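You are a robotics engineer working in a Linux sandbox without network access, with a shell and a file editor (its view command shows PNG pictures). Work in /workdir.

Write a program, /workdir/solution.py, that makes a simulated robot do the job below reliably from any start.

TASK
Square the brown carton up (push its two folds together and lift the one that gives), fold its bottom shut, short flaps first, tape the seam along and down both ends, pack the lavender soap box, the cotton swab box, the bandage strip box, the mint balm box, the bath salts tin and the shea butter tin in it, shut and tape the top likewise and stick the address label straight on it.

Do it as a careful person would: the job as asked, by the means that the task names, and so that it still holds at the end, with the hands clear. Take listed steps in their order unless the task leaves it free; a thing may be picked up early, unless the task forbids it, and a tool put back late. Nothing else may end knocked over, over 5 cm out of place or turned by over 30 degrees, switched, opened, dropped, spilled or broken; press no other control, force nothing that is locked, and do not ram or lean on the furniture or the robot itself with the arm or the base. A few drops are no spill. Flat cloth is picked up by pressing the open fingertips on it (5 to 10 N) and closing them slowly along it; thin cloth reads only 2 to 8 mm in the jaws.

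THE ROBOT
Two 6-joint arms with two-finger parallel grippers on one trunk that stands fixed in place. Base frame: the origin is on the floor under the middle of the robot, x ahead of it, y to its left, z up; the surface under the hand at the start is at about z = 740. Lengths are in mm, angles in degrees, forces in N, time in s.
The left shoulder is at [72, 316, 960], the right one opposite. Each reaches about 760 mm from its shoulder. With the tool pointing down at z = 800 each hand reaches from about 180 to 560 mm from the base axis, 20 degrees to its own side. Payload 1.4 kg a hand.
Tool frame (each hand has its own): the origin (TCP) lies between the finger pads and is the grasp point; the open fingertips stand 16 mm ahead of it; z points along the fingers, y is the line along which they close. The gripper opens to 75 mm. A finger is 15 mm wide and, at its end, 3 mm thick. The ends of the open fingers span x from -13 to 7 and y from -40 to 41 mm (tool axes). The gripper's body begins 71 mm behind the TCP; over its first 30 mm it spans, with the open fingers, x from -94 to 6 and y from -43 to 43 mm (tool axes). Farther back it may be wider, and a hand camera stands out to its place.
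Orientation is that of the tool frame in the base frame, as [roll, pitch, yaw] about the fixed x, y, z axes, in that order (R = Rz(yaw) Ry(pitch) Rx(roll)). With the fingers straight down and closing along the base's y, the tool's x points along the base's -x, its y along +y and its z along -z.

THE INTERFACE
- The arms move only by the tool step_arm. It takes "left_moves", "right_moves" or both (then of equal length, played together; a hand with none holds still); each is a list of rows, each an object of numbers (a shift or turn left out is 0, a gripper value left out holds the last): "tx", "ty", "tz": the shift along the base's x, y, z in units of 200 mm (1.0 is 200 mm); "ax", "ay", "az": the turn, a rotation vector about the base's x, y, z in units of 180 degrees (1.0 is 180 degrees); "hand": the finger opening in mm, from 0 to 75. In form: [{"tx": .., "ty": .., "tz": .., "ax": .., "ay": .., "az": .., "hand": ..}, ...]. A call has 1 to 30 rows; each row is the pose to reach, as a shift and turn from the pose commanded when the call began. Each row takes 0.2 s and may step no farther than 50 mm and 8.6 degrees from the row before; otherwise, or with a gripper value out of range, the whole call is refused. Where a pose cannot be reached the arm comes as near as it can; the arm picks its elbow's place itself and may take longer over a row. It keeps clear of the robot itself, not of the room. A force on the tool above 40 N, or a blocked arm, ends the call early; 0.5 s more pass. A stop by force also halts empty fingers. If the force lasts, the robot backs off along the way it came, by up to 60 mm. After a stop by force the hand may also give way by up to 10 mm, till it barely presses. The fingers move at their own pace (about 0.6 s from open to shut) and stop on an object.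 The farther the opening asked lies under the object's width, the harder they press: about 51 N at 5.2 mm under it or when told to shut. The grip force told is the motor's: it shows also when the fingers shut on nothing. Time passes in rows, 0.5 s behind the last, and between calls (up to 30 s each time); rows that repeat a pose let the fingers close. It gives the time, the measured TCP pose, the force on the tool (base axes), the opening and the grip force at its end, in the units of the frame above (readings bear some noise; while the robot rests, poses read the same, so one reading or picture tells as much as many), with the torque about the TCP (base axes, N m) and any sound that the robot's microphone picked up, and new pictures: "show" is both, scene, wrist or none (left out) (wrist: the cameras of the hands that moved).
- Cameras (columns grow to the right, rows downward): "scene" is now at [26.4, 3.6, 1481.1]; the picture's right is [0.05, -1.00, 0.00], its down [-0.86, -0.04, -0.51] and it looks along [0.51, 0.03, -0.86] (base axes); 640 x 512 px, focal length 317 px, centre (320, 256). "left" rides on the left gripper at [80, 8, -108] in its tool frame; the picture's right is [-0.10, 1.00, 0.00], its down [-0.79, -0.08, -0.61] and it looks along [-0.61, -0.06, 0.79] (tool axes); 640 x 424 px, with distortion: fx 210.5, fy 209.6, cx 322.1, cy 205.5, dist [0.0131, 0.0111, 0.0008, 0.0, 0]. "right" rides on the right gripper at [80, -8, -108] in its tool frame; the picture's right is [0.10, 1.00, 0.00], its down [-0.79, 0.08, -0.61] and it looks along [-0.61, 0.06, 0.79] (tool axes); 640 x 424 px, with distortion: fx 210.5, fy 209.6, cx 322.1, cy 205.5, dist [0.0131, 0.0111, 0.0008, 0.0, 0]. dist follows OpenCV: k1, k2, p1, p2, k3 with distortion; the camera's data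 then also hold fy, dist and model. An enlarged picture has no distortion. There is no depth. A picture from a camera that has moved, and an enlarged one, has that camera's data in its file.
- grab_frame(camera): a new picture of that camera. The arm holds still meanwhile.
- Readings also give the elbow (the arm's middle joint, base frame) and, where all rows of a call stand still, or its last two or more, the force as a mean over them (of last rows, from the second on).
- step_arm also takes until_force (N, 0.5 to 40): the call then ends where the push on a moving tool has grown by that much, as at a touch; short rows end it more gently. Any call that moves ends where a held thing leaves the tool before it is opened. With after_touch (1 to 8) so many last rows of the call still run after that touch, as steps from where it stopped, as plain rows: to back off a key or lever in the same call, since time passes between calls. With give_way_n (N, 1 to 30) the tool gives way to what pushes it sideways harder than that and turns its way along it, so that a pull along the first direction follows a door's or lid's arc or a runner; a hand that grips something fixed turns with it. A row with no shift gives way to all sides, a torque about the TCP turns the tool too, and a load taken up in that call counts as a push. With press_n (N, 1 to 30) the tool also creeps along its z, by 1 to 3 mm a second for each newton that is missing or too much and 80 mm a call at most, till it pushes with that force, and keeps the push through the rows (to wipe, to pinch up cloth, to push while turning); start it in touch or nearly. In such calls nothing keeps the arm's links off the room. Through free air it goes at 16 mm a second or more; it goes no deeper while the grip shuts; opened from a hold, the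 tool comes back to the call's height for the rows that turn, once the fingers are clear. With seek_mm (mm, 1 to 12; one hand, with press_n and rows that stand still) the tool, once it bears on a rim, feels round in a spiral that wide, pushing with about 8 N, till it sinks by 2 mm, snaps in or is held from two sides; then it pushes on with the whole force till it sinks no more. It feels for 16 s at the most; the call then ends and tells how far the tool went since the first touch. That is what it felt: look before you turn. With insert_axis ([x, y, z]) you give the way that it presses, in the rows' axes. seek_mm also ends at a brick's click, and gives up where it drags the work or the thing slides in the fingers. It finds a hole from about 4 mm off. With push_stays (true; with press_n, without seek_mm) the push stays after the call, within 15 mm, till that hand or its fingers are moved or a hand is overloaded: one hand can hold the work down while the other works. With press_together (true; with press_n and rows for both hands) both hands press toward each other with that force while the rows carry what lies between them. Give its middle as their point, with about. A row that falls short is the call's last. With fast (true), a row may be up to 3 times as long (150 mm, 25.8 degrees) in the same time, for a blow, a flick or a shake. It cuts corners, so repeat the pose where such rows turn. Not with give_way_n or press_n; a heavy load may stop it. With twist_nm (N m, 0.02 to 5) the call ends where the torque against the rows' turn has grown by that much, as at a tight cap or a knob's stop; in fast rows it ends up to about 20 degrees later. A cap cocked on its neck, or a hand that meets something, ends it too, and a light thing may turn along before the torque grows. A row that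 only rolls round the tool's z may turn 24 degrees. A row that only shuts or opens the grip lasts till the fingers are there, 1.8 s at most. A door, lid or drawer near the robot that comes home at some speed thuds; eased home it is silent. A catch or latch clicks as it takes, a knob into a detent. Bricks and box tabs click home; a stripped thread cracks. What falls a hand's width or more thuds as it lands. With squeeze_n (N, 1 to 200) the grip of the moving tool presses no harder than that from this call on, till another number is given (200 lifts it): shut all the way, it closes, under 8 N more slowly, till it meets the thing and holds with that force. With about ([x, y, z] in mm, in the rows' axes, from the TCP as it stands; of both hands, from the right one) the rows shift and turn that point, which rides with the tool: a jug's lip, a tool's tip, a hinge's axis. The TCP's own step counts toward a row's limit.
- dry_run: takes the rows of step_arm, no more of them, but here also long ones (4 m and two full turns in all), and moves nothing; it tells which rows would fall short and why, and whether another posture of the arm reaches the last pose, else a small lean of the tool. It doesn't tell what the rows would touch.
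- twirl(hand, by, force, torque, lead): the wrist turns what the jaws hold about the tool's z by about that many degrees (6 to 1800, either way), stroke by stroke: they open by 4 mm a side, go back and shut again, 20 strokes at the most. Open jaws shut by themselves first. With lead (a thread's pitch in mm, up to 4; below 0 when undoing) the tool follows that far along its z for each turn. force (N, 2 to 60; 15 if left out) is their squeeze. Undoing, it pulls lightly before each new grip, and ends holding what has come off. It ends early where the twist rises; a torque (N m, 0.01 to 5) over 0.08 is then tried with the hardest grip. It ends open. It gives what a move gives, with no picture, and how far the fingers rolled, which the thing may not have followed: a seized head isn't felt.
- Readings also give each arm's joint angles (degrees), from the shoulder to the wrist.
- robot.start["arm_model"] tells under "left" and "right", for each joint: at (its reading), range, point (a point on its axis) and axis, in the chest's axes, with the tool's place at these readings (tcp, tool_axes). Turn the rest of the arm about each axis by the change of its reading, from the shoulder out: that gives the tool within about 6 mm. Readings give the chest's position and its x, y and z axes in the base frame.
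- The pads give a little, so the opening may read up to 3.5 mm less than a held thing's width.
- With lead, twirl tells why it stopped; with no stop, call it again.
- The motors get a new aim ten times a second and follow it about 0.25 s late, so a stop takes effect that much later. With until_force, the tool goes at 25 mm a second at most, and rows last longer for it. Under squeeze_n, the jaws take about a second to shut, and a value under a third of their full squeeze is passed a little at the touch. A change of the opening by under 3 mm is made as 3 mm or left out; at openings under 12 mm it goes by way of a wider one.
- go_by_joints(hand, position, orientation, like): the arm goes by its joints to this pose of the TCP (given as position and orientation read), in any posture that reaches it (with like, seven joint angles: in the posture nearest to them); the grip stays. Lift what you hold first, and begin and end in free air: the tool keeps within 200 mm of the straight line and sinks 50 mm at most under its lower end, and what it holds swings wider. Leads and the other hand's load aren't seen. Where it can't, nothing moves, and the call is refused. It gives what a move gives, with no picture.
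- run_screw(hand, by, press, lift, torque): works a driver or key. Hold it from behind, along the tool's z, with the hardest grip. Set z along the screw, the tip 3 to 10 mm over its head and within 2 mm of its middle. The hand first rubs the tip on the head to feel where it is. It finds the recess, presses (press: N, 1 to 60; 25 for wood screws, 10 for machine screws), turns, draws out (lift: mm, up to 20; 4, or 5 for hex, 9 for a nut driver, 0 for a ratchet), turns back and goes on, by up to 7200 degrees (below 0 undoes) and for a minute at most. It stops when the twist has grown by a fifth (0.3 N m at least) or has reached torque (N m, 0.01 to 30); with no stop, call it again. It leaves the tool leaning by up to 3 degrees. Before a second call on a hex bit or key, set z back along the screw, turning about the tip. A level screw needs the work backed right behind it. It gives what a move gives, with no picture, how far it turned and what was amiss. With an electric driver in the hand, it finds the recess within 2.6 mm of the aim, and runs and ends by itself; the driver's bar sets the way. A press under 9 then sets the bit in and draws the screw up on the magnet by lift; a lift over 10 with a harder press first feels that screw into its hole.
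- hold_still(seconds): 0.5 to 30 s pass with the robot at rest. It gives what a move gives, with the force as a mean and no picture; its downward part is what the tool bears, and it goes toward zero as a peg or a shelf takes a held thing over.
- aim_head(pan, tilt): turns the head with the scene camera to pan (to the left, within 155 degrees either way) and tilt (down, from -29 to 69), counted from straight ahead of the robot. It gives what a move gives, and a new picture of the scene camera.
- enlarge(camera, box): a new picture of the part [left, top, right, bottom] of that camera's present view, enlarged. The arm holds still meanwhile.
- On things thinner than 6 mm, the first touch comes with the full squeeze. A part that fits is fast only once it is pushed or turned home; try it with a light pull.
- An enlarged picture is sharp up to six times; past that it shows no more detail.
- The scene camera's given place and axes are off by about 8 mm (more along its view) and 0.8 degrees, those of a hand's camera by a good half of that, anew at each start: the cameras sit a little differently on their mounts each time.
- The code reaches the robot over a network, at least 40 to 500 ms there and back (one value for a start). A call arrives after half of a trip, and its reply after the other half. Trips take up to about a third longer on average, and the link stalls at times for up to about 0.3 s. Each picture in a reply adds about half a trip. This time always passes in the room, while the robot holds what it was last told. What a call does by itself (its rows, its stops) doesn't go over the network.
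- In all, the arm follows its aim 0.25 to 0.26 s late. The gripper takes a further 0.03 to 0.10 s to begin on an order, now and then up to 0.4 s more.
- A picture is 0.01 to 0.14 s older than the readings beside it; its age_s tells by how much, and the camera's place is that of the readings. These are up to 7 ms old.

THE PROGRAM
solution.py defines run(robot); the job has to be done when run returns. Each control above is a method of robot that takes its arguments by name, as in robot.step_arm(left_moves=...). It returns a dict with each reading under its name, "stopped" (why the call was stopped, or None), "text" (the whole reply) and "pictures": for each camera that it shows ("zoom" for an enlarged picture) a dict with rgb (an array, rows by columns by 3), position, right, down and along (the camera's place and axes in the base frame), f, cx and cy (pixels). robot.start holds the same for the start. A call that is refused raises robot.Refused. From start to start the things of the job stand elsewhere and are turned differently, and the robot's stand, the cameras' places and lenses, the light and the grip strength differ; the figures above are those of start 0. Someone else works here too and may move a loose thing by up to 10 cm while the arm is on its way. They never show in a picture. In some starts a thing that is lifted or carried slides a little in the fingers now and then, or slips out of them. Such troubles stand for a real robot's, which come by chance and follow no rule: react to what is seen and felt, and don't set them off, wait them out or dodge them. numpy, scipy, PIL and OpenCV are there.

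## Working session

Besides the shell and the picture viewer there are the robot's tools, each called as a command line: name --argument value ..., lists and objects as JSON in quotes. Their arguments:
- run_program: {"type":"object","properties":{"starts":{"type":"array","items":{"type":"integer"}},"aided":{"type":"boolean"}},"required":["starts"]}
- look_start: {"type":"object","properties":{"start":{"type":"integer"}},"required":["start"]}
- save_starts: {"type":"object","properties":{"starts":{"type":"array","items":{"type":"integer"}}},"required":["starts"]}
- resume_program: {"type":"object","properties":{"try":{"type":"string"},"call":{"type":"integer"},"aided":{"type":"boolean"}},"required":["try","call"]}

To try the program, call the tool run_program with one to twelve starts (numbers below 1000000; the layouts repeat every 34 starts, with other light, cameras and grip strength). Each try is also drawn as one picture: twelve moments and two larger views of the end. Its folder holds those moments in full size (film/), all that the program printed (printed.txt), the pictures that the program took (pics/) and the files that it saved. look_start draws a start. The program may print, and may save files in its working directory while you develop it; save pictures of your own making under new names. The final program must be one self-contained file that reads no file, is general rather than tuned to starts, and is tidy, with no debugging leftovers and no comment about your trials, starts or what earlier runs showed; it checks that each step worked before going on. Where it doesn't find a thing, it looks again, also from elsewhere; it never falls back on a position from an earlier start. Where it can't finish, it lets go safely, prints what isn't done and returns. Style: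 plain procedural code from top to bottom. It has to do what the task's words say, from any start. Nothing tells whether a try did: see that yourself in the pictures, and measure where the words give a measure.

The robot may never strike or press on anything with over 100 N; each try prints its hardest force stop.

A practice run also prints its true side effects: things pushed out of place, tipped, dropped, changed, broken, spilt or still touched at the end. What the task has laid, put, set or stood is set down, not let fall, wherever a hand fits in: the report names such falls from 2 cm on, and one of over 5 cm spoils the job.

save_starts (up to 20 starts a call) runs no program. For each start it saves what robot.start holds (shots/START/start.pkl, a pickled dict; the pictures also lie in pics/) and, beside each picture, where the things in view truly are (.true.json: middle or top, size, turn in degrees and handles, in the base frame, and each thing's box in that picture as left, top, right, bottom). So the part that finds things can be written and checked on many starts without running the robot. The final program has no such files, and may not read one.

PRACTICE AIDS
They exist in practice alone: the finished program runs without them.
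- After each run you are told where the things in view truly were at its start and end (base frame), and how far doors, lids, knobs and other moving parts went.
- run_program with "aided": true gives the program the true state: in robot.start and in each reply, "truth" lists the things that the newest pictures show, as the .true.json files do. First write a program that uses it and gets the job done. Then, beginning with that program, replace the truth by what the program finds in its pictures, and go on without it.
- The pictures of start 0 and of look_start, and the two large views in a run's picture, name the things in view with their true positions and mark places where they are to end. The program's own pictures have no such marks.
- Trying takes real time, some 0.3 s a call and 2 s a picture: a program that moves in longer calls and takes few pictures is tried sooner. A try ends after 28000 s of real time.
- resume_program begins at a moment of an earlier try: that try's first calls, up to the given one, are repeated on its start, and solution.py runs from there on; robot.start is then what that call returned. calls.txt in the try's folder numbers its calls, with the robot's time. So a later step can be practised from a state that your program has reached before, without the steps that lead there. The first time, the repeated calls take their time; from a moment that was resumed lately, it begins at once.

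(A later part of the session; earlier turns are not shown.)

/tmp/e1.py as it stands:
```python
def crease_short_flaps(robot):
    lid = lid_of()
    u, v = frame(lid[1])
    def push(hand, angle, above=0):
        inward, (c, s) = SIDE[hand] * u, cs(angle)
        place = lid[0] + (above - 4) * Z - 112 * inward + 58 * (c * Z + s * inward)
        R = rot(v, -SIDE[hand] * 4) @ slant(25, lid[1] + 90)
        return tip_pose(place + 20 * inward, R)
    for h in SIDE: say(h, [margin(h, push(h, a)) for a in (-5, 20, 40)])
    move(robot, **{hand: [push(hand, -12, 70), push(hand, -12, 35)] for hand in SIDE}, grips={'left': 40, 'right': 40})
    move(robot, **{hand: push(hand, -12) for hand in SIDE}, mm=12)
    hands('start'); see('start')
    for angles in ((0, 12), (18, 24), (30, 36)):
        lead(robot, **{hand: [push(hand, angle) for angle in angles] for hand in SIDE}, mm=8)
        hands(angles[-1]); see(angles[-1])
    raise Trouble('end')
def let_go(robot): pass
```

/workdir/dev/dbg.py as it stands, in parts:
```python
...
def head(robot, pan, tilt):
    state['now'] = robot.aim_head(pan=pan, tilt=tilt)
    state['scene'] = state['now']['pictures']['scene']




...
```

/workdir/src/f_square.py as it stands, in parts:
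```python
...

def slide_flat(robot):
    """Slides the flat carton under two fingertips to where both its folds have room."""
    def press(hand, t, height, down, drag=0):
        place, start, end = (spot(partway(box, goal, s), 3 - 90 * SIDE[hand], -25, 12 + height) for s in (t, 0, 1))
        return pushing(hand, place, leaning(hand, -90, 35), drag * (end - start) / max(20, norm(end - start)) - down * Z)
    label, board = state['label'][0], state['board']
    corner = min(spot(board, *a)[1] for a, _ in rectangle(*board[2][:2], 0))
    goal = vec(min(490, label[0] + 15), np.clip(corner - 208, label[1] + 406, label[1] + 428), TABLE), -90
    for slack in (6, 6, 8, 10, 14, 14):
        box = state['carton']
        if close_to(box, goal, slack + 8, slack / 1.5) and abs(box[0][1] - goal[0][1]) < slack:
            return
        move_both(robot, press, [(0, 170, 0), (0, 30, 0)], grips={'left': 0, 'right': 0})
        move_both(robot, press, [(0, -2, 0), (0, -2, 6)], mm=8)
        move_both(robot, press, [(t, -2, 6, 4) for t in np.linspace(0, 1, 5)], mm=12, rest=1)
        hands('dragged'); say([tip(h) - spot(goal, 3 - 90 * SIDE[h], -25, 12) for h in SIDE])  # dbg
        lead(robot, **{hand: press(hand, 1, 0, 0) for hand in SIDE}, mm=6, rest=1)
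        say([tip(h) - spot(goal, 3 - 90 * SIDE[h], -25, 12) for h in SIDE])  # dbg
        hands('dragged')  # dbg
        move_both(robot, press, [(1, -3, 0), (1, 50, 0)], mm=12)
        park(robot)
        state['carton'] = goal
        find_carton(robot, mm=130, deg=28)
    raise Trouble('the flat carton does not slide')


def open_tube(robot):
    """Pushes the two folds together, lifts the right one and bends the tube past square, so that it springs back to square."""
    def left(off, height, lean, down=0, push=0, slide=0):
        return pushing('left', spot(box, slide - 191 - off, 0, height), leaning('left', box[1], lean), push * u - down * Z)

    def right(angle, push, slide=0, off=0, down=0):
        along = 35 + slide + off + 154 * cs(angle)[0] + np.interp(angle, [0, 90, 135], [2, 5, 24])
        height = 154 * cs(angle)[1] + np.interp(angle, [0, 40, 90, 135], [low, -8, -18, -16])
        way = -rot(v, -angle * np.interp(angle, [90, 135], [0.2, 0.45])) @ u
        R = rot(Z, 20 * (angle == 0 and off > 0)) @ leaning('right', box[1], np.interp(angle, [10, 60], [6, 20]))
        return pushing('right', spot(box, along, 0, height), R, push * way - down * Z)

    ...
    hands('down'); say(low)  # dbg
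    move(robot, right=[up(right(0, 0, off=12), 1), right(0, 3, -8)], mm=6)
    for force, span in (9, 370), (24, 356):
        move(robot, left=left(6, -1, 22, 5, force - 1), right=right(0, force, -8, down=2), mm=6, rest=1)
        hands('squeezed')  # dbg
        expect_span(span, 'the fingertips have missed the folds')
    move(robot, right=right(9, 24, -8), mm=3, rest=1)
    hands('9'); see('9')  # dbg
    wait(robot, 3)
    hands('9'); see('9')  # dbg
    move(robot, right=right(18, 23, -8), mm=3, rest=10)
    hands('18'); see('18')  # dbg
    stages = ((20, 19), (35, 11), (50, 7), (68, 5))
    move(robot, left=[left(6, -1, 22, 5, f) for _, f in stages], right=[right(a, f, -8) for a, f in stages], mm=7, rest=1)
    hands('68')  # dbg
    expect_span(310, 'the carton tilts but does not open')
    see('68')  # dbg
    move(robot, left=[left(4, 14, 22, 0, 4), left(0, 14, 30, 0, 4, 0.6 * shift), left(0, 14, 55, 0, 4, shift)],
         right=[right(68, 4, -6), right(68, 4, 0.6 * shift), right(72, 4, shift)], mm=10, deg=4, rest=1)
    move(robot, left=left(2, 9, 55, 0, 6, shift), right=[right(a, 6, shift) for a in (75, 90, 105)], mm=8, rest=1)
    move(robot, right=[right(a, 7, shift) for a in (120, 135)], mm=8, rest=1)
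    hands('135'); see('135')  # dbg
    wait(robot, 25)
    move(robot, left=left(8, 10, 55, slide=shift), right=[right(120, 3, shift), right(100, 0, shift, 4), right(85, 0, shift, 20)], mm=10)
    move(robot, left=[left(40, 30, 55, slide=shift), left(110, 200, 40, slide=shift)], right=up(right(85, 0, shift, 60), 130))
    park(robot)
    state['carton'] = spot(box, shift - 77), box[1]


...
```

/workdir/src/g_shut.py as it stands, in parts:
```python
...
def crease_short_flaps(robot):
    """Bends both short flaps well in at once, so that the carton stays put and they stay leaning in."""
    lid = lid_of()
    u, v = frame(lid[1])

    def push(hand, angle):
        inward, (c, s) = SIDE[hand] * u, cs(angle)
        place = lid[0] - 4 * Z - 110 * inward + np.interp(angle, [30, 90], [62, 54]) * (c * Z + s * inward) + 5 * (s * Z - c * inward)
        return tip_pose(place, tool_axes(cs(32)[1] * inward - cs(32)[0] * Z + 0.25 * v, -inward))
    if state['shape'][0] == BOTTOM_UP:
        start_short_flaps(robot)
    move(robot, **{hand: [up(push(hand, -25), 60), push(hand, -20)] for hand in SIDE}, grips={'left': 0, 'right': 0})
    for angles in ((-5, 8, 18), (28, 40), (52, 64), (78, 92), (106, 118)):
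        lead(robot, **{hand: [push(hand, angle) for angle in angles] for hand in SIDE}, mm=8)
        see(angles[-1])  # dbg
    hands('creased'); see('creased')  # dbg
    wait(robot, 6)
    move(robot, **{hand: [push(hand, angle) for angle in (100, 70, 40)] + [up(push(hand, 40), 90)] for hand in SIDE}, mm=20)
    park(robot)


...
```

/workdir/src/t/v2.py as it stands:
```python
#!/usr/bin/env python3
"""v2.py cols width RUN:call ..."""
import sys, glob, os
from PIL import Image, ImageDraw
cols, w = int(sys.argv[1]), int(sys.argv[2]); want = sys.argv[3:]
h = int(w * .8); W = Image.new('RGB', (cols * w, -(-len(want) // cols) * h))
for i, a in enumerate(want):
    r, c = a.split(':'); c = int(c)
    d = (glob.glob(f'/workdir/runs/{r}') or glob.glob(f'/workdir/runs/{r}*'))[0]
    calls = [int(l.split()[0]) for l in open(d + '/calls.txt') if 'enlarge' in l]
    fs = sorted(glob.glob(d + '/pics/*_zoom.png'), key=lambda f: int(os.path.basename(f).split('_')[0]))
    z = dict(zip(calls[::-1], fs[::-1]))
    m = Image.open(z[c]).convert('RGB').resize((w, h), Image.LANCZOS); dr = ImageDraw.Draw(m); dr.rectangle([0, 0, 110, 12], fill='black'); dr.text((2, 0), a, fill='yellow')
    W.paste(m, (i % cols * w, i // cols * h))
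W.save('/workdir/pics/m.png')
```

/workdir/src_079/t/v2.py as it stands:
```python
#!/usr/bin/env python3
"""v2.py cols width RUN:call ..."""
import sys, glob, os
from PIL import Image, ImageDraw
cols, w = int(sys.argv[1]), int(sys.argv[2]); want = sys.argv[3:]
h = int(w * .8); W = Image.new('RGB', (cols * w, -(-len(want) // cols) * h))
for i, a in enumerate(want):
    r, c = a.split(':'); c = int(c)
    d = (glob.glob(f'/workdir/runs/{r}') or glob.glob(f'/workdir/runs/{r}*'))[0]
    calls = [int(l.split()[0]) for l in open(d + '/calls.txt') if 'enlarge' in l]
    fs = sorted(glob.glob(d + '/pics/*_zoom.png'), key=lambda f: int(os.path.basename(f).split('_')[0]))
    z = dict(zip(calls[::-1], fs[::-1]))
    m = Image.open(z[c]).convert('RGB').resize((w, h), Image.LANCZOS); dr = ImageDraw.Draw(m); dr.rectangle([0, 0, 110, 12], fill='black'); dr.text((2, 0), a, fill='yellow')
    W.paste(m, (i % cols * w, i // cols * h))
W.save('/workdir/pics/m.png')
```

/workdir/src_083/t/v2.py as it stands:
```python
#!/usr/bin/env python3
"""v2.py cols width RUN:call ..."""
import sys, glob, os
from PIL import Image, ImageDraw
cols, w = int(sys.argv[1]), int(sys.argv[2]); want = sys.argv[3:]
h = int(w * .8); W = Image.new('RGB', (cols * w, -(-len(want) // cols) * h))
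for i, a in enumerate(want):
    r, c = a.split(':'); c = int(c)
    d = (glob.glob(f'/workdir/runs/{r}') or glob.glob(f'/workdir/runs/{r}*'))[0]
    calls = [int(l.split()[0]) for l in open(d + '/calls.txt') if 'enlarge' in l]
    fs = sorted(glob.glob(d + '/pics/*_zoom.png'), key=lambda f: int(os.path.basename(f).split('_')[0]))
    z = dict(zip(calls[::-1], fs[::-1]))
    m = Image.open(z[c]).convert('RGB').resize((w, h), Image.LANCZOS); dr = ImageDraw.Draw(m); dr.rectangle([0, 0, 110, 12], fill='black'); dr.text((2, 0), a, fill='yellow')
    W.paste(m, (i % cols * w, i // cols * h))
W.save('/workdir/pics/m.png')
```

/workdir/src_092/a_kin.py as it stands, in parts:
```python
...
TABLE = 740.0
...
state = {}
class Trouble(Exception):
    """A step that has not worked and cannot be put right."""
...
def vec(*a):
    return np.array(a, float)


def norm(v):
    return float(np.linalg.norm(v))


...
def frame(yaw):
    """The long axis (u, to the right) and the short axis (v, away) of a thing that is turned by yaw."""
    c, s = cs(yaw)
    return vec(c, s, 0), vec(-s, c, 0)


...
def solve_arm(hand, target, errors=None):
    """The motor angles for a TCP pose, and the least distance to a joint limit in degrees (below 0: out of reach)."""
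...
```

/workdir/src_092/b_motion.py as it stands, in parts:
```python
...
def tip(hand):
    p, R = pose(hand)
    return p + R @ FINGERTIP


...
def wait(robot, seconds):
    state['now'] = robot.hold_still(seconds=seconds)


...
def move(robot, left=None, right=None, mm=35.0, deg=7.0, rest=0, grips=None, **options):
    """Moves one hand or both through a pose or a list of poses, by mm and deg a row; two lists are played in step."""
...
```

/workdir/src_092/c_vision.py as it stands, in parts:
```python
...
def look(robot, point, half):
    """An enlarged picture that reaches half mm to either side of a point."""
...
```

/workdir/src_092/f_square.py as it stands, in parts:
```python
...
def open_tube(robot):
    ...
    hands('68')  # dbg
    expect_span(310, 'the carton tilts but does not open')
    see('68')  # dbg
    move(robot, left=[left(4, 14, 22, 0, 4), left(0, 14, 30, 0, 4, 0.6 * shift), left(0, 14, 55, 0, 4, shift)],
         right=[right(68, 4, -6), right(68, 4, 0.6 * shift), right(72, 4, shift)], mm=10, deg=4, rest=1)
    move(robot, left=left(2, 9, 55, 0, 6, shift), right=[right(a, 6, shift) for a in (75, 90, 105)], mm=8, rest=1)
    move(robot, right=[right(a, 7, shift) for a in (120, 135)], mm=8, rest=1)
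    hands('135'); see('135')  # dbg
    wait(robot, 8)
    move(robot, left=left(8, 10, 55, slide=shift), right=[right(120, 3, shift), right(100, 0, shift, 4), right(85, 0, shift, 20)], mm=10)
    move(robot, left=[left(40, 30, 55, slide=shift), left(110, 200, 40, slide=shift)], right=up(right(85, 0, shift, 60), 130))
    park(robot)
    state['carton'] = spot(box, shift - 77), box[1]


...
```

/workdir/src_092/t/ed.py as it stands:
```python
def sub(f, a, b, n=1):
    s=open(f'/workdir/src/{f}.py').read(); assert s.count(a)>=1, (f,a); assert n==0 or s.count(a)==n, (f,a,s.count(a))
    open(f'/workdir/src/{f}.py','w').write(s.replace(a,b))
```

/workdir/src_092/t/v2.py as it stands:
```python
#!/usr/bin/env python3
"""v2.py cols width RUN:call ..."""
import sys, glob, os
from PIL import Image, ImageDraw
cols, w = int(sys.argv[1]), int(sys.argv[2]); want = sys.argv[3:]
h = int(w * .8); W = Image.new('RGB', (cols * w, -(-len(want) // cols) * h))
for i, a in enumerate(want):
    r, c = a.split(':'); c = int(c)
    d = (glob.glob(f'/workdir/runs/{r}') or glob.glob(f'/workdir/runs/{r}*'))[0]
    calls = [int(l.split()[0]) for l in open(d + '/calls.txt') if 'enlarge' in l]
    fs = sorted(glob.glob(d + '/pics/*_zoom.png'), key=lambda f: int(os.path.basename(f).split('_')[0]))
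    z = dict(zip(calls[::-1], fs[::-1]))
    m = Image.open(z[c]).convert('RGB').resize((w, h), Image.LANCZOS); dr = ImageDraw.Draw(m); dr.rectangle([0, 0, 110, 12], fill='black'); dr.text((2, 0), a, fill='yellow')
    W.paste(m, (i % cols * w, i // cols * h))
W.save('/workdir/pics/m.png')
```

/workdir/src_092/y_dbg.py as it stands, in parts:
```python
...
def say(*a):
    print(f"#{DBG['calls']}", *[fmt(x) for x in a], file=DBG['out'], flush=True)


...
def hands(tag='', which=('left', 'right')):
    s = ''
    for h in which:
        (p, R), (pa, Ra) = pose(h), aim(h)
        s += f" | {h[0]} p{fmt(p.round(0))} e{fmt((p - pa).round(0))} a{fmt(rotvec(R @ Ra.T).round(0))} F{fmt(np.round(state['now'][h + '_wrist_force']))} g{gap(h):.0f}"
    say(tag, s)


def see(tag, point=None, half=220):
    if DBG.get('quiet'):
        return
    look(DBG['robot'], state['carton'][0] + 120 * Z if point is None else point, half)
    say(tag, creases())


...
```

```bash
cd /workdir; cut -c1-220 runs/096_start126/log.txt
```

```text
#65 == stage 2 squaring the carton up t=103
#68 dragged  | l p[455 104 762] e[-13 -7 10] a[-3 4 0] F[-6 -0 6] g0 | r p[457 -99 765] e[-10 4 9] a[2 3 0] F[-6 -4 8] g0
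#68 [3.4 4.2 -3.3 6 -0 -0.6]
#69 [3.7 3 -2.9 5.3 0.1 -0.6]
#69 dragged  | l p[455 102 762] e[-10 -4 7] a[-2 3 0] F[-0 1 5] g0 | r p[457 -99 764] e[-5 5 8] a[3 2 0] F[-5 -1 6] g0
#72   saw flat [474.4 6.5] -86.7 score 1.04 err [2.4 2.4] 0.3
#74 down  | l p[462 211 753] e[-0 -4 7] a[-2 0 0] F[2 -0 8] g0 | r p[487 -199 755] e[-2 -0 7] a[-0 0 -0] F[5 1 11] g0
#74 -0.19
#76 squeezed  | l p[462 207 754] e[-2 18 -3] a[5 0 -0] F[-3 9 7] g0 | r p[484 -168 756] e[-0 -22 -3] a[-6 -0 1] F[6 -8 4] g0
#76   span 367.32 370
#77 squeezed  | l p[461 201 755] e[-3 55 -23] a[16 -1 -1] F[0 27 7] g0 | r p[483 -161 758] e[3 -67 -17] a[-18 -2 2] F[-3 -27 1] g0
#77   span 354.67 356
#78 9  | l p[461 201 755] e[-3 55 -23] a[16 -1 -1] F[-1 28 7] g0 | r p[481 -160 779] e[1 -68 -20] a[-18 -2 3] F[5 -24 0] g0
#79 9 c[466 90 742] y-87.0 t0 lw=10 lbf=0 ltf=0 rbf=-0
#80 9  | l p[461 201 755] e[-3 55 -23] a[16 -1 -1] F[-0 27 7] g0 | r p[481 -160 779] e[1 -68 -19] a[-18 -2 3] F[5 -24 2] g0
#81 9 c[466 90 742] y-87.0 t0 lw=10 lbf=0 ltf=0 rbf=-0
#82 18  | l p[461 201 755] e[-3 55 -23] a[16 -1 -1] F[-1 28 7] g0 | r p[480 -156 800] e[1 -64 -20] a[-18 -2 2] F[0 -20 4] g0
#83 18 c[466 90 742] y-87.0 t0 lw=19 lbf=0 ltf=0 rbf=-0
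#84 68  | l p[462 208 754] e[-1 10 0] a[2 0 -0] F[-4 4 4] g0 | r p[480 -79 886] e[1 -7 -2] a[-2 -0 0] F[-6 -4 0] g0
#84   span 306.45 310
#85 68 c[468 88 743] y-86.0 t0 lw=70 lbf=0 ltf=0 rtf=0 rbf=-0
#88 135  | l p[468 94 760] e[1 6 -5] a[2 -0 1] F[-2 6 -1] g0 | r p[475 -79 847] e[-4 -21 3] a[-5 1 1] F[-5 -11 10] g0
#89 135 c[473 -37 753] y-88.0 t6 lw=135 rtf=0 rbf=-0 lbf=0 ltf=3
#94   saw tube [473.3 -23.9] -86.6 score 1.13 0.71 err [-0.7 0.1] -0.6
#94 c[474 -24 742] y-86.0 t0 
#95 == stage 3 standing it bottom up t=203
#97 at flap  | l p[371 -14 901] e[-0 1 3] a[-1 -0 0] F[-1 1 2] g50
#98 gripped  | l p[373 -16 907] e[1 -1 9] a[-0 -2 -0] F[1 -2 1] g3
#99 gripped c[473 -24 742] y-86.0 t1 bbf=-11 lbf=0 rbf=-0 fbf=0 lw=88
#101 down  | l p[523 3 966] e[1 -3 7] a[-1 -1 -0] F[-0 0 7] g3
#102 down c[384 -57 864] y-66.0 t90 bbf=3 lbf=0 rbf=-0 fbf=0 lw=82
#106   saw (172, (0, 0)) [458.6 -34.9] -65.5 score 1.11 0.58 err [6.1 -8.4] 0.5
#106 c[384 -57 864] y-66.0 t90 
#107 == stage 4 folding the bottom shut t=234
#113 started  | l p[433 6 961] e[-10 18 -7] a[5 2 0] F[2 -0 5] g40 | r p[474 -83 963] e[13 -10 0] a[-3 -3 -1] F[5 -2 3] g40
#114 started c[387 -63 864] y-68.0 t90 lbf=58 rbf=56 fbf=-2 bbf=-2 lw=86
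#116 left it  | l p[422 28 1041] e[0 -2 2] a[-0 -0 -0] F[-5 5 -5] g40 | r p[485 -104 1042] e[2 1 3] a[0 -0 -0] F[-6 -3 -3] g40
#117 left it c[387 -63 864] y-68.0 t90 lbf=32 rbf=31 fbf=-2 bbf=-2 lw=86
#120 18 c[387 -63 864] y-68.0 t90 rbf=31 lbf=32 lw=86 bbf=-2 fbf=-2
#122 40 c[386 -62 864] y-68.0 t90 lbf=38 rbf=39 fbf=-2 lw=86 bbf=-2
#124 64 c[387 -62 864] y-68.0 t90 lbf=59 rbf=60 fbf=-2 lw=86 bbf=-2
#126 92 c[388 -63 864] y-68.0 t90 lbf=89 rbf=90 lw=88 fbf=-2 bbf=-2
#128 118 c[388 -63 864] y-68.0 t90 lbf=113 rbf=117 lw=88 fbf=-2 bbf=-2
#128 creased  | l p[432 20 903] e[6 -6 8] a[-2 -2 0] F[-3 -0 3] g0 | r p[478 -96 898] e[1 6 5] a[1 -0 1] F[-2 1 3] g0
#129 creased c[388 -63 864] y-68.0 t90 lbf=113 rbf=117 lw=88 fbf=-2 bbf=-2
#133   saw (172, (70, 0)) [459.1 -35.8] -67.8 score 1.06 0.76 0.84 0.78 0.77 0.78 err [1.6 -0.9] 0.2
#133 c[388 -63 864] y-68.0 t90 
#137 pressed  | l p[351 26 966] e[-2 -0 -2] a[-0 -0 -0] F[0 0 -0] g3 | r p[466 23 922] e[0 0 4] a[1 -0 0] F[-5 -2 4] g0
#138 pressed c[386 -64 864] y-68.0 t90 lbf=95 bbf=-1 lw=88 fbf=1 rbf=99 ltf=1
#139 near 48  | l p[392 41 949] e[1 -2 3] a[-0 -2 -0] F[2 0 2] g3 | r p[467 24 922] e[2 1 5] a[1 -1 0] F[-5 -2 3] g0
#140 near 48 c[390 -65 864] y-68.0 t90 lbf=95 bbf=-1 lw=89 fbf=46 rbf=99 ltf=1
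#143 taken  | l p[403 47 922] e[-0 -0 -0] a[0 1 0] F[0 -0 1] g3 | r p[423 -25 946] e[-0 2 9] a[1 -0 0] F[1 -1 11] g0
#144 taken c[387 -64 864] y-69.0 t90 lbf=89 fbf=78 lw=88 rbf=88 bbf=-1 ltf=1
#150 far gripped  | l p[493 83 969] e[1 -0 1] a[-0 -1 -0] F[-4 1 0] g3 | r p[424 -25 935] e[1 2 10] a[2 -0 0] F[0 0 12] g0
#151 far gripped c[386 -65 864] y-68.0 t90 fbf=90 lbf=90 bbf=-0 rbf=90 lw=87
#153 far 60  | l p[448 65 941] e[1 -0 4] a[-1 -0 -0] F[-0 2 4] g3 | r p[425 -24 935] e[1 3 11] a[2 -0 0] F[2 -2 13] g0
#154 far 60 c[386 -64 864] y-68.0 t90 fbf=90 lbf=90 bbf=59 lw=87 rbf=90
#160 both flat  | l p[413 93 949] e[-1 -0 1] a[-0 -0 0] F[2 -2 -2] g12 | r p[458 -15 935] e[0 3 14] a[2 -0 0] F[3 0 14] g44
#161 both flat c[386 -66 864] y-68.0 t90 bbf=90 fbf=90 lbf=90 lw=87 rbf=90
#165   saw (172, (90, 51)) [457.2 -38.1] -68.1 score 1.06 0.55 0.63 0.58 0.69 err [1.7 -0.2] -0.1
#165 c[386 -66 864] y-68.0 t90 
#166 == stage 5 taping the bottom t=362
#167 END c[386 -66 864] y-68.0 t90 
#167 END [462 -427 824] y-91.0 t0 [439 -300 778] y-1.0 t0
```

```bash
cd /workdir/src; python3 - <<'E'
exec(open('/workdir/src/t/ed.py').read())
sub('f_square', "    wait(robot, 25)\n", "    wait(robot, 8)\n")
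sub('f_square', """    wait(robot, 3)
    hands('9'); see('9')  # dbg
    move(robot, right=right(18, 23, -8), mm=3, rest=10)
    hands('18'); see('18')  # dbg
""", "")
sub('g_shut', "        see(angles[-1])  # dbg\n", "")
s=open('f_square.py').read()
body=s[s.index('def open_tube'):s.index("    slide_flat(robot)\n")]
open('/tmp/head.py','w').write(body+'''    box, low, shift = (vec(474.4, 5.5, TABLE), -86.7), -0.1, 115
    u, v = frame(box[1])
    state['aim'] = {'left': solve_arm('left', left(6, -1, 22, 5, 23))[0], 'right': solve_arm('right', right(9, 24, -8))[0]}
    def show(tag):
        hands(tag); see(tag); say('span', norm(tip('left') - tip('right')), tip('left'), tip('right'))
''')
E
cp /tmp/head.py /tmp/e1.py; cat >> /tmp/e1.py <<'E'
    wait(robot, 0.5); show('9')
    look(robot, tip('left') + 20 * u, 60); look(robot, tip('right') - 20 * u, 60)
    wait(robot, 4); show('waited')
    move(robot, right=right(18, 24, -8), mm=3, rest=5); show('18')
    move(robot, left=left(6, -1, 22, 5, 25), right=right(18, 26, -8), mm=3, rest=5); show('26')
    move(robot, left=left(6, -1, 22, 5, 27), right=right(18, 28, -8), mm=3, rest=5); show('28')
    move(robot, left=left(6, -1, 22, 5, 29), right=right(18, 30, -8), mm=3, rest=5); show('30')
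    raise Trouble('end')
def let_go(robot): pass
def attempt(robot, action, *d): action(robot, *d)
E
python3 mk.py last=2 from=092_start126:2 /tmp/e1.py; sed -n '76,79p' ../runs/093_start126/calls.txt
```

```text
resume 092_start126 call 65
76 134.8 s step_arm
77 137.7 s step_arm
78 140.2 s step_arm
79 144.6 s step_arm
```

resume_program --try "093_start126" --call 78 --aided true

```text
start 126: the program ran to its end; ended at 159 s after 14 calls; force stops 0; side effects: care carton is still touched; care carton left is still touched; picture: runs/097_start126/film.png
truly, at the start (base frame, mm): brown carton middle [379.0, 62.0, 742.0], turned -71.0 degrees; lavender soap box middle [456.0, 446.0, 763.0], turned 15.0 degrees; brown carton inside top [339.0, 48.0, 818.0], turned -71.0 degrees; cotton swab box middle [563.0, 473.0, 764.0], turned 15.0 degrees; bandage strip box middle [477.0, 363.0, 762.0], turned 15.0 degrees; mint balm box middle [584.0, 391.0, 766.0], turned 15.0 degrees; bath salts tin middle [498.0, 286.0, 773.0], turned 15.0 degrees; shea butter tin middle [604.0, 314.0, 766.0], turned 15.0 degrees; address label middle [462.0, -427.0, 824.0], turned -91.0 degrees; brown carton front bottom flap middle [298.0, 33.0, 742.0], turned to 0.0 degrees (shut 90.0, open 0.0); brown carton left bottom flap middle [290.0, 68.0, 748.0], turned to 0.0 degrees (shut 90.0, open 0.0); brown carton back bottom flap middle [347.0, -108.0, 751.0], turned to 0.0 degrees (shut 90.0, open 0.0); brown carton left wall middle [367.0, 95.0, 748.0], turned to 2.0 degrees (shut 90.0, open 0.0); brown carton back wall middle [429.0, -80.0, 751.0], turned to 178.0 degrees (shut 90.0, open 0.0); brown carton left top flap middle [445.0, 122.0, 748.0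], turned to 0.0 degrees (shut 90.0, open 0.0); brown carton front top flap middle [461.0, 90.0, 742.0], turned to 0.0 degrees (shut 90.0, open 0.0)
truly, at the end (base frame, mm): brown carton middle [465.0, 83.0, 742.0], turned -87.0 degrees; lavender soap box middle [456.0, 446.0, 763.0], turned 15.0 degrees; brown carton inside top [423.0, 81.0, 819.0], turned -87.0 degrees; cotton swab box middle [563.0, 473.0, 764.0], turned 15.0 degrees; bandage strip box middle [477.0, 363.0, 762.0], turned 15.0 degrees; mint balm box middle [584.0, 391.0, 766.0], turned 15.0 degrees; bath salts tin middle [498.0, 286.0, 773.0], turned 15.0 degrees; shea butter tin middle [604.0, 314.0, 766.0], turned 15.0 degrees; brown carton left wall middle [463.0, 118.0, 748.0], turned to 2.0 degrees (shut 90.0, open 0.0); brown carton right wall middle [475.0, -102.0, 744.0], turned to 2.0 degrees (shut 90.0, open 0.0); brown carton back wall middle [473.0, -66.0, 751.0], turned to 178.0 degrees (shut 90.0, open 0.0); brown carton right bottom flap middle [392.0, -106.0, 745.0], turned to 0.4 degrees (shut 90.0, open 0.0); brown carton left bottom flap middle [381.0, 114.0, 748.0], turned to 0.1 degrees (shut 90.0, open 0.0); brown carton left top flap middle [546.0, 123.0, 748.0], turned to 0.1 degrees (shut 90.0, open 0.0); brown carton back bottom flap middle [387.0, -71.0, 751.0], turned to -0.3 degrees (shut 90.0, open 0.0); red tape gun middle [439.0, -300.0, 778.0], turned -1.0 degrees
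truly, parts that move: brown carton front bottom flap turns from 90 (shut) to 0 (open) degrees: 0 at the start, 0 to 0 on the way, 0 at the end; brown carton left bottom flap turns from 90 (shut) to 0 (open) degrees: 0 at the start, 0 to 0.1 on the way, 0.1 at the end; brown carton back bottom flap turns from 90 (shut) to 0 (open) degrees: 0 at the start, -0.3 to 0 on the way, -0.3 at the end; brown carton left wall turns from 90 (shut) to 0 (open) degrees: 2 at the start, 2 to 2 on the way, 2 at the end; brown carton back wall turns from 90 (shut) to 0 (open) degrees: 178 at the start, 178 to 178 on the way, 178 at the end; brown carton left top flap turns from 90 (shut) to 0 (open) degrees: 0 at the start, 0 to 0.1 on the way, 0.1 at the end; brown carton front top flap turns from 90 (shut) to 0 (open) degrees: 0 at the start, 0 to 0 on the way, 0 at the end; brown carton right wall turns from 90 (shut) to 0 (open) degrees: 2 at the start, 2 to 2 on the way, 2 at the end
Stopped at squaring the carton up: stopped in row 5 (right hand): the arm was blocked (hand on something outside); the commanded pose is now the measured one. Not done: squaring the carton up, standing it bottom up, folding the bottom shut, taping the bottom, turning it upright, packing, bringing it back, folding the top shut, taping the top, putting the tape gun back, sticking the label on.
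```

```bash
cd /workdir; cut -c1-220 runs/097_start126/log.txt; grep enlarge runs/097_start126/calls.txt | tail -8
```

```text
#65 == stage 2 squaring the carton up t=140
#66 9  | l p[460 201 755] e[-3 56 -23] a[16 -1 -1] F[3 27 8] g0 | r p[481 -161 777] e[1 -68 -21] a[-18 -2 3] F[2 -25 0] g0
#67 9 c[467 90 748] y-87.0 t3 lw=2 lbf=0 rbf=-0 ltf=0
#67 span 355.04 [460.7 195.2 739.9] [480.4 -158.6 761.7]
#70 waited  | l p[460 201 755] e[-3 56 -23] a[16 -1 -1] F[2 27 8] g0 | r p[481 -161 778] e[1 -68 -20] a[-18 -2 3] F[2 -26 0] g0
#71 waited c[467 90 748] y-87.0 t3 lw=2 lbf=0 rbf=-0 ltf=0
#71 span 355.08 [460.6 195.2 739.9] [480.5 -158.6 762.1]
#72 18  | l p[460 201 755] e[-3 56 -23] a[16 -1 -1] F[2 27 8] g0 | r p[482 -160 798] e[3 -70 -23] a[-19 -2 2] F[1 -24 1] g0
#73 18 c[467 91 754] y-87.0 t6 lw=2 lbf=0 rbf=-0 ltf=0
#73 span 355.87 [460.7 195.2 740] [481.4 -157.5 782]
#74 26  | l p[460 200 755] e[-3 61 -26] a[18 -1 -2] F[-5 29 7] g0 | r p[480 -159 799] e[2 -75 -25] a[-21 -2 3] F[8 -24 2] g0
#75 26 c[466 91 755] y-87.0 t6 lw=2 lbf=0 rbf=-0 ltf=0
#75 span 354.12 [460.7 194.3 740.2] [479.5 -156.6 783.5]
#76 28  | l p[460 200 755] e[-2 66 -30] a[19 -1 -2] F[1 32 6] g0 | r p[480 -158 800] e[3 -81 -27] a[-22 -3 3] F[6 -26 2] g0
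#77 28 c[466 91 755] y-87.0 t6 lw=2 lbf=0 rbf=-0 ltf=0
#77 span 352.74 [460.5 193.7 740.4] [479.3 -155.8 784.1]
#78   !! stopped in row 5 (right hand): the arm was blocked (hand on something outside); the commanded pose is now the measured one 
#78 STOPPED stopped in row 5 (right hand): the arm was blocked (hand on something outside); the commanded pose is now the measured one
#79 END c[465 83 742] y-87.0 t0 lw=2 rbf=0 lbf=0 ltf=0 bbf=-0
#79 END [462 -427 824] y-91.0 t0 None
72 119.6 s enlarge
80 141.6 s enlarge
81 141.9 s enlarge
82 142.2 s enlarge
84 147.3 s enlarge
86 150.9 s enlarge
88 153.6 s enlarge
90 156.2 s enlarge
```

```bash
cd /workdir/src; python3 t/v2.py 3 640 097:80 097:81 097:82
```

```text
(no output)
```

View /workdir/pics/m.png

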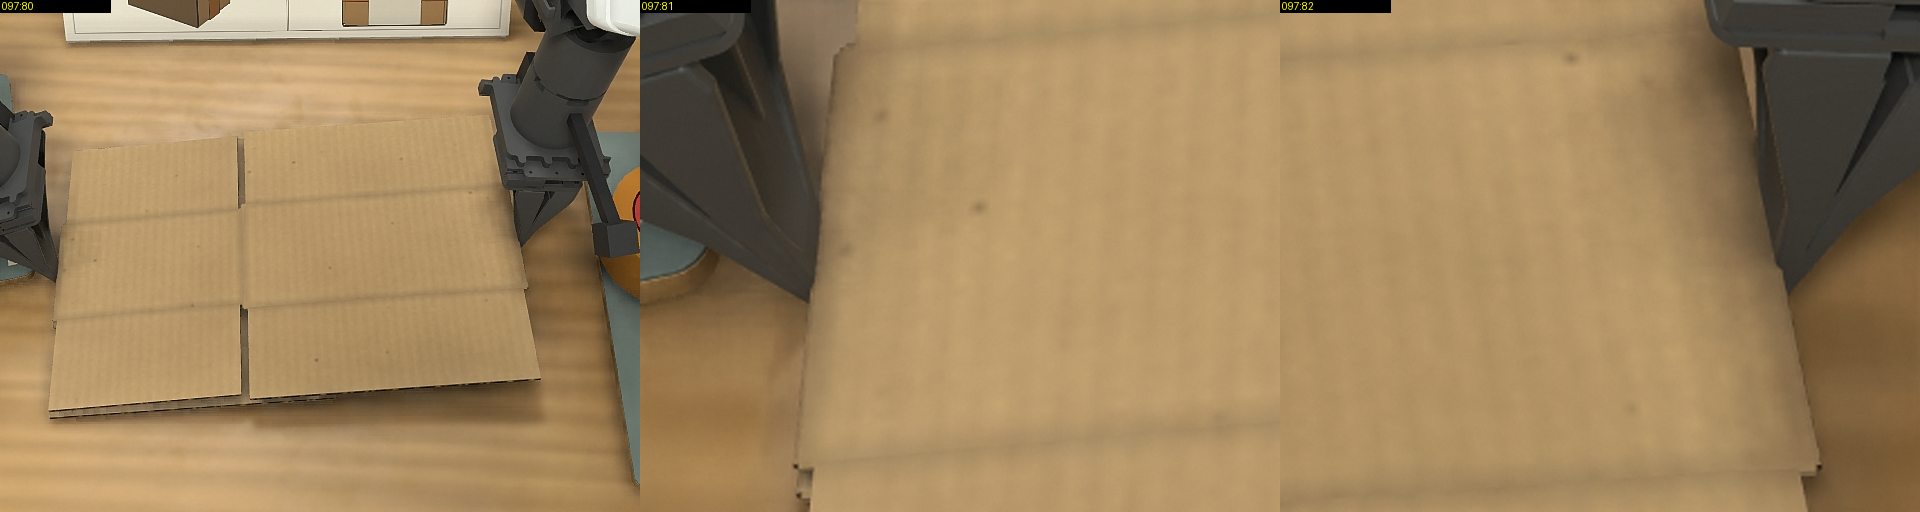

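```bash
cd /workdir/src; sed -i 's/np.interp(angle, \[10, 60\], \[6, 20\])/np.interp(angle, [10, 60], [LEAN[0], 20])/' /tmp/head.py; cp /tmp/head.py /tmp/e1.py; cat >> /tmp/e1.py <<'E'
    wait(robot, 0.5)
    for lean in (3, 0, -3, -6, -10):
        LEAN[0] = lean
        move(robot, right=right(9, 24, -8), mm=3, deg=1, rest=3); show(f'lean {lean}')
    raise Trouble('end')
LEAN = [6]
def let_go(robot): pass
def attempt(robot, action, *d): action(robot, *d)
E
python3 mk.py last=2 from=092_start126:2 /tmp/e1.py
```

```text
resume 092_start126 call 65
```

resume_program --try "093_start126" --call 78 --aided true

```text
start 126: the program ran to its end; ended at 154 s after 12 calls; force stops 0; side effects: care carton is still touched; care carton back is still touched; picture: runs/098_start126/film.png
truly, at the start (base frame, mm): brown carton middle [379.0, 62.0, 742.0], turned -71.0 degrees; lavender soap box middle [456.0, 446.0, 763.0], turned 15.0 degrees; brown carton inside top [339.0, 48.0, 818.0], turned -71.0 degrees; cotton swab box middle [563.0, 473.0, 764.0], turned 15.0 degrees; bandage strip box middle [477.0, 363.0, 762.0], turned 15.0 degrees; mint balm box middle [584.0, 391.0, 766.0], turned 15.0 degrees; bath salts tin middle [498.0, 286.0, 773.0], turned 15.0 degrees; shea butter tin middle [604.0, 314.0, 766.0], turned 15.0 degrees; address label middle [462.0, -427.0, 824.0], turned -91.0 degrees; brown carton front bottom flap middle [298.0, 33.0, 742.0], turned to 0.0 degrees (shut 90.0, open 0.0); brown carton left bottom flap middle [290.0, 68.0, 748.0], turned to 0.0 degrees (shut 90.0, open 0.0); brown carton back bottom flap middle [347.0, -108.0, 751.0], turned to 0.0 degrees (shut 90.0, open 0.0); brown carton left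 wall middle [367.0, 95.0, 748.0], turned to 2.0 degrees (shut 90.0, open 0.0); brown carton back wall middle [429.0, -80.0, 751.0], turned to 178.0 degrees (shut 90.0, open 0.0); brown carton left top flap middle [445.0, 122.0, 748.0], turned to 0.0 degrees (shut 90.0, open 0.0); brown carton front top flap middle [461.0, 90.0, 742.0], turned to 0.0 degrees (shut 90.0, open 0.0)
truly, at the end (base frame, mm): brown carton middle [467.0, 90.0, 742.0], turned -87.0 degrees; lavender soap box middle [456.0, 446.0, 763.0], turned 15.0 degrees; brown carton inside top [425.0, 87.0, 819.0], turned -87.0 degrees; cotton swab box middle [563.0, 473.0, 764.0], turned 15.0 degrees; bandage strip box middle [477.0, 363.0, 762.0], turned 15.0 degrees; mint balm box middle [584.0, 391.0, 766.0], turned 15.0 degrees; bath salts tin middle [498.0, 286.0, 773.0], turned 15.0 degrees; shea butter tin middle [604.0, 314.0, 766.0], turned 15.0 degrees; address label middle [462.0, -427.0, 824.0], turned -91.0 degrees; brown carton left wall middle [465.0, 127.0, 760.0], turned to 11.1 degrees (shut 90.0, open 0.0); brown carton back wall middle [475.0, -57.0, 774.0], turned to 168.9 degrees (shut 90.0, open 0.0); brown carton left bottom flap middle [383.0, 122.0, 760.0], turned to -0.0 degrees (shut 90.0, open 0.0); brown carton right bottom flap middle [395.0, -98.0, 756.0], turned to -0.0 degrees (shut 90.0, open 0.0); brown carton left top flap middle [547.0, 131.0, 760.0], turned to -0.0 degrees (shut 90.0, open 0.0); red tape gun middle [439.0, -300.0, 778.0], turned -1.0 degrees; brown carton back top flap middle [562.0, -52.0, 774.0], turned to -0.0 degrees (shut 90.0, open 0.0)
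truly, parts that move: brown carton front bottom flap turns from 90 (shut) to 0 (open) degrees: 0 at the start, 0 to 0 on the way, 0 at the end; brown carton left bottom flap turns from 90 (shut) to 0 (open) degrees: 0 at the start, 0 to 0 on the way, -0 at the end; brown carton back bottom flap turns from 90 (shut) to 0 (open) degrees: 0 at the start, 0 to 0 on the way, 0 at the end; brown carton left wall turns from 90 (shut) to 0 (open) degrees: 2 at the start, 2 to 11.4 on the way, 11.1 at the end; brown carton back wall turns from 90 (shut) to 0 (open) degrees: 178 at the start, 168.6 to 178 on the way, 168.9 at the end; brown carton left top flap turns from 90 (shut) to 0 (open) degrees: 0 at the start, 0 to 0 on the way, -0 at the end; brown carton front top flap turns from 90 (shut) to 0 (open) degrees: 0 at the start, 0 to 0 on the way, 0 at the end; brown carton right wall turns from 90 (shut) to 0 (open) degrees: 2 at the start, 2 to 11.4 on the way, 11.1 at the end
Stopped at squaring the carton up: end. Not done: squaring the carton up, standing it bottom up, folding the bottom shut, taping the bottom, turning it upright, packing, bringing it back, folding the top shut, taping the top, putting the tape gun back, sticking the label on.
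```

```bash
cd /workdir/src; cut -c1-220 ../runs/098_start126/log.txt;  cp /tmp/head.py /tmp/e1.py; cat >> /tmp/e1.py <<'E'
    wait(robot, 0.5)
    for lean in (27, 32, 37, 42, 47):
        move(robot, left=left(6, -1, lean, 5, 23), mm=3, deg=1, rest=3); show(f'left lean {lean}')
    raise Trouble('end')
LEAN = [6]
def let_go(robot): pass
def attempt(robot, action, *d): action(robot, *d)
E
python3 mk.py last=2 from=092_start126:2 /tmp/e1.py
```

```text
#65 == stage 2 squaring the carton up t=140
#67 lean 3  | l p[460 201 755] e[-3 56 -23] a[16 -1 -1] F[2 27 8] g0 | r p[482 -160 780] e[1 -70 -15] a[-18 -2 3] F[-1 -27 2] g0
#68 lean 3 c[467 90 749] y-87.0 t3 lw=2 rbf=-0 lbf=0 ltf=0 btf=0
#68 span 355.29 [460.7 195.2 739.9] [481.7 -158.6 764.5]
#69 lean 0  | l p[460 201 755] e[-3 56 -23] a[16 -1 -1] F[3 26 8] g0 | r p[484 -160 780] e[2 -72 -12] a[-18 -2 3] F[3 -26 2] g0
#70 lean 0 c[468 90 749] y-87.0 t3 lw=2 rbf=-0 lbf=0 ltf=0 btf=0
#70 span 355.87 [460.7 195.2 739.9] [483.7 -159.1 764.3]
#71 lean -3  | l p[460 201 755] e[-3 56 -23] a[16 -1 -1] F[1 27 8] g0 | r p[484 -158 781] e[1 -72 -9] a[-19 -1 3] F[2 -26 4] g0
#72 lean -3 c[468 90 742] y-87.0 t0 lw=11 lbf=-0 rbf=-0 ltf=-0 btf=-0
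#72 span 355.22 [460.7 195.2 740] [483.7 -158.4 765.1]
#73 lean -6  | l p[460 201 755] e[-3 56 -23] a[16 -1 -1] F[1 27 9] g0 | r p[483 -158 781] e[-0 -74 -5] a[-18 -1 3] F[-2 -27 4] g0
#74 lean -6 c[467 90 742] y-87.0 t0 lw=11 lbf=-0 rbf=-0 ltf=-0 btf=-0
#74 span 355.67 [460.7 195.2 740] [483.1 -158.8 765.5]
#75 lean -10  | l p[460 201 755] e[-3 57 -23] a[16 -1 -1] F[1 28 8] g0 | r p[483 -158 781] e[-2 -76 -1] a[-19 -0 4] F[-0 -26 4] g0
#76 lean -10 c[467 90 742] y-87.0 t0 lw=11 lbf=-0 rbf=-0 ltf=-0 btf=-0
#76 span 356.54 [460.7 195.3 740] [482.7 -159.7 765]
#76 STOPPED end
#77 END c[467 90 742] y-87.0 t0 lw=11 lbf=-0 rbf=-0 ltf=-0
#77 END [462 -427 824] y-91.0 t0 [439 -300 778] y-1.0 t0
resume 092_start126 call 65
```

resume_program --try "093_start126" --call 78 --aided true

```text
start 126: the program ran to its end; ended at 154 s after 11 calls; force stops 1, the hardest at 44 N; side effects: cp goods salts is still touched; picture: runs/099_start126/film.png
truly, at the start (base frame, mm): brown carton middle [379.0, 62.0, 742.0], turned -71.0 degrees; lavender soap box middle [456.0, 446.0, 763.0], turned 15.0 degrees; brown carton inside top [339.0, 48.0, 818.0], turned -71.0 degrees; cotton swab box middle [563.0, 473.0, 764.0], turned 15.0 degrees; bandage strip box middle [477.0, 363.0, 762.0], turned 15.0 degrees; mint balm box middle [584.0, 391.0, 766.0], turned 15.0 degrees; bath salts tin middle [498.0, 286.0, 773.0], turned 15.0 degrees; shea butter tin middle [604.0, 314.0, 766.0], turned 15.0 degrees; address label middle [462.0, -427.0, 824.0], turned -91.0 degrees; brown carton front bottom flap middle [298.0, 33.0, 742.0], turned to 0.0 degrees (shut 90.0, open 0.0); brown carton left bottom flap middle [290.0, 68.0, 748.0], turned to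 0.0 degrees (shut 90.0, open 0.0); brown carton back bottom flap middle [347.0, -108.0, 751.0], turned to 0.0 degrees (shut 90.0, open 0.0); brown carton left wall middle [367.0, 95.0, 748.0], turned to 2.0 degrees (shut 90.0, open 0.0); brown carton back wall middle [429.0, -80.0, 751.0], turned to 178.0 degrees (shut 90.0, open 0.0); brown carton left top flap middle [445.0, 122.0, 748.0], turned to 0.0 degrees (shut 90.0, open 0.0); brown carton front top flap middle [461.0, 90.0, 742.0], turned to 0.0 degrees (shut 90.0, open 0.0)
truly, at the end (base frame, mm): brown carton middle [466.0, 74.0, 742.0], turned -88.0 degrees; lavender soap box middle [456.0, 446.0, 763.0], turned 15.0 degrees; brown carton inside top [424.0, 72.0, 818.0], turned -88.0 degrees; cotton swab box middle [563.0, 474.0, 764.0], turned 15.0 degrees; bandage strip box middle [478.0, 364.0, 762.0], turned 15.0 degrees; mint balm box middle [584.0, 391.0, 766.0], turned 15.0 degrees; bath salts tin middle [499.0, 285.0, 775.0], turned 14.0 degrees; shea butter tin middle [604.0, 314.0, 766.0], turned 15.0 degrees; brown carton right wall middle [474.0, -111.0, 745.0], turned to 2.3 degrees (shut 90.0, open 0.0); brown carton left wall middle [465.0, 109.0, 749.0], turned to 2.3 degrees (shut 90.0, open 0.0); brown carton back wall middle [472.0, -76.0, 752.0], turned to 177.7 degrees (shut 90.0, open 0.0); brown carton right bottom flap middle [392.0, -114.0, 745.0], turned to 0.0 degrees (shut 90.0, open 0.0); brown carton left bottom flap middle [382.0, 106.0, 749.0], turned to 0.1 degrees (shut 90.0, open 0.0); red tape gun middle [439.0, -300.0, 778.0], turned -1.0 degrees; brown carton left top flap middle [547.0, 113.0, 749.0], turned to 0.1 degrees (shut 90.0, open 0.0); brown carton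 back top flap middle [559.0, -72.0, 752.0], turned to 0.0 degrees (shut 90.0, open 0.0)
truly, parts that move: brown carton front bottom flap turns from 90 (shut) to 0 (open) degrees: 0 at the start, 0 to 0 on the way, 0 at the end; brown carton left bottom flap turns from 90 (shut) to 0 (open) degrees: 0 at the start, 0 to 0.1 on the way, 0.1 at the end; brown carton back bottom flap turns from 90 (shut) to 0 (open) degrees: 0 at the start, 0 to 0 on the way, 0 at the end; brown carton left wall turns from 90 (shut) to 0 (open) degrees: 2 at the start, 2 to 16.6 on the way, 2.3 at the end; brown carton back wall turns from 90 (shut) to 0 (open) degrees: 178 at the start, 163.4 to 178 on the way, 177.7 at the end; brown carton left top flap turns from 90 (shut) to 0 (open) degrees: 0 at the start, 0 to 0.1 on the way, 0.1 at the end; brown carton front top flap turns from 90 (shut) to 0 (open) degrees: 0 at the start, 0 to 0 on the way, 0 at the end; brown carton right wall turns from 90 (shut) to 0 (open) degrees: 2 at the start, 2 to 16.6 on the way, 2.3 at the end
Stopped at squaring the carton up: stopped in row 4 (left hand): the force on the tool passed its limit at 44 N (the readings are from after the stop); the commanded pose is now the measured one. Not done: squaring the carton up, standing it bottom up, folding the bottom shut, taping the bottom, turning it upright, packing, bringing it back, folding the top shut, taping the top, putting the tape gun back, sticking the label on.
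```

```bash
cd /workdir/src; cut -c1-220 ../runs/099_start126/log.txt
```

```text
#65 == stage 2 squaring the carton up t=140
#67 left lean 27  | l p[460 204 754] e[-1 52 -24] a[16 -2 -1] F[1 23 11] g0 | r p[481 -161 778] e[1 -67 -21] a[-18 -2 3] F[3 -25 -1] g0
#68 left lean 27 c[466 90 748] y-87.0 t3 lw=2 rbf=-0 lbf=0 ltf=0 btf=0
#68 span 356.11 [460.7 196.5 739.9] [480.4 -158.4 761.9]
#69 left lean 32  | l p[459 202 758] e[-1 45 -20] a[15 -2 -2] F[-2 19 19] g0 | r p[480 -164 778] e[1 -71 -20] a[-19 -2 3] F[1 -26 -0] g0
#70 left lean 32 c[466 87 753] y-87.0 t2 lw=2 rbf=-0 lbf=0 ltf=0 btf=0
#70 span 357.54 [459.5 194.2 744.6] [480 -162.3 762.2]
#71 left lean 37  | l p[459 199 766] e[-0 36 -12] a[12 -2 -2] F[-7 21 27] g0 | r p[480 -167 778] e[0 -74 -20] a[-20 -2 2] F[1 -25 1] g0
#72 left lean 37 c[466 82 750] y-87.0 t4 lw=14 rbf=-0 lbf=-0 ltf=-0 btf=-0
#72 span 355.27 [459.3 189.1 753] [479.4 -165.5 762.2]
#73 left lean 42  | l p[458 197 770] e[-1 28 -6] a[9 -2 -2] F[-6 22 29] g0 | r p[480 -170 778] e[0 -76 -20] a[-20 -2 2] F[2 -27 2] g0
#74 left lean 42 c[467 79 755] y-87.0 t7 lw=17 rbf=-0 lbf=-0 ltf=-0 btf=-0
#74 span 354.88 [458.1 186.2 758.3] [479.5 -168 762.4]
#75   !! stopped in row 4 (left hand): the force on the tool passed its limit at 44 N (the readings are from after the stop); the commanded pose is now the mea 
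#75 STOPPED stopped in row 4 (left hand): the force on the tool passed its limit at 44 N (the readings are from after the stop); the commanded pose is now the measured one
#76 END c[466 74 742] y-88.0 t0 lw=2 rbf=0 lbf=0 ltf=0 btf=0
#76 END None [439 -300 778] y-1.0 t0
```

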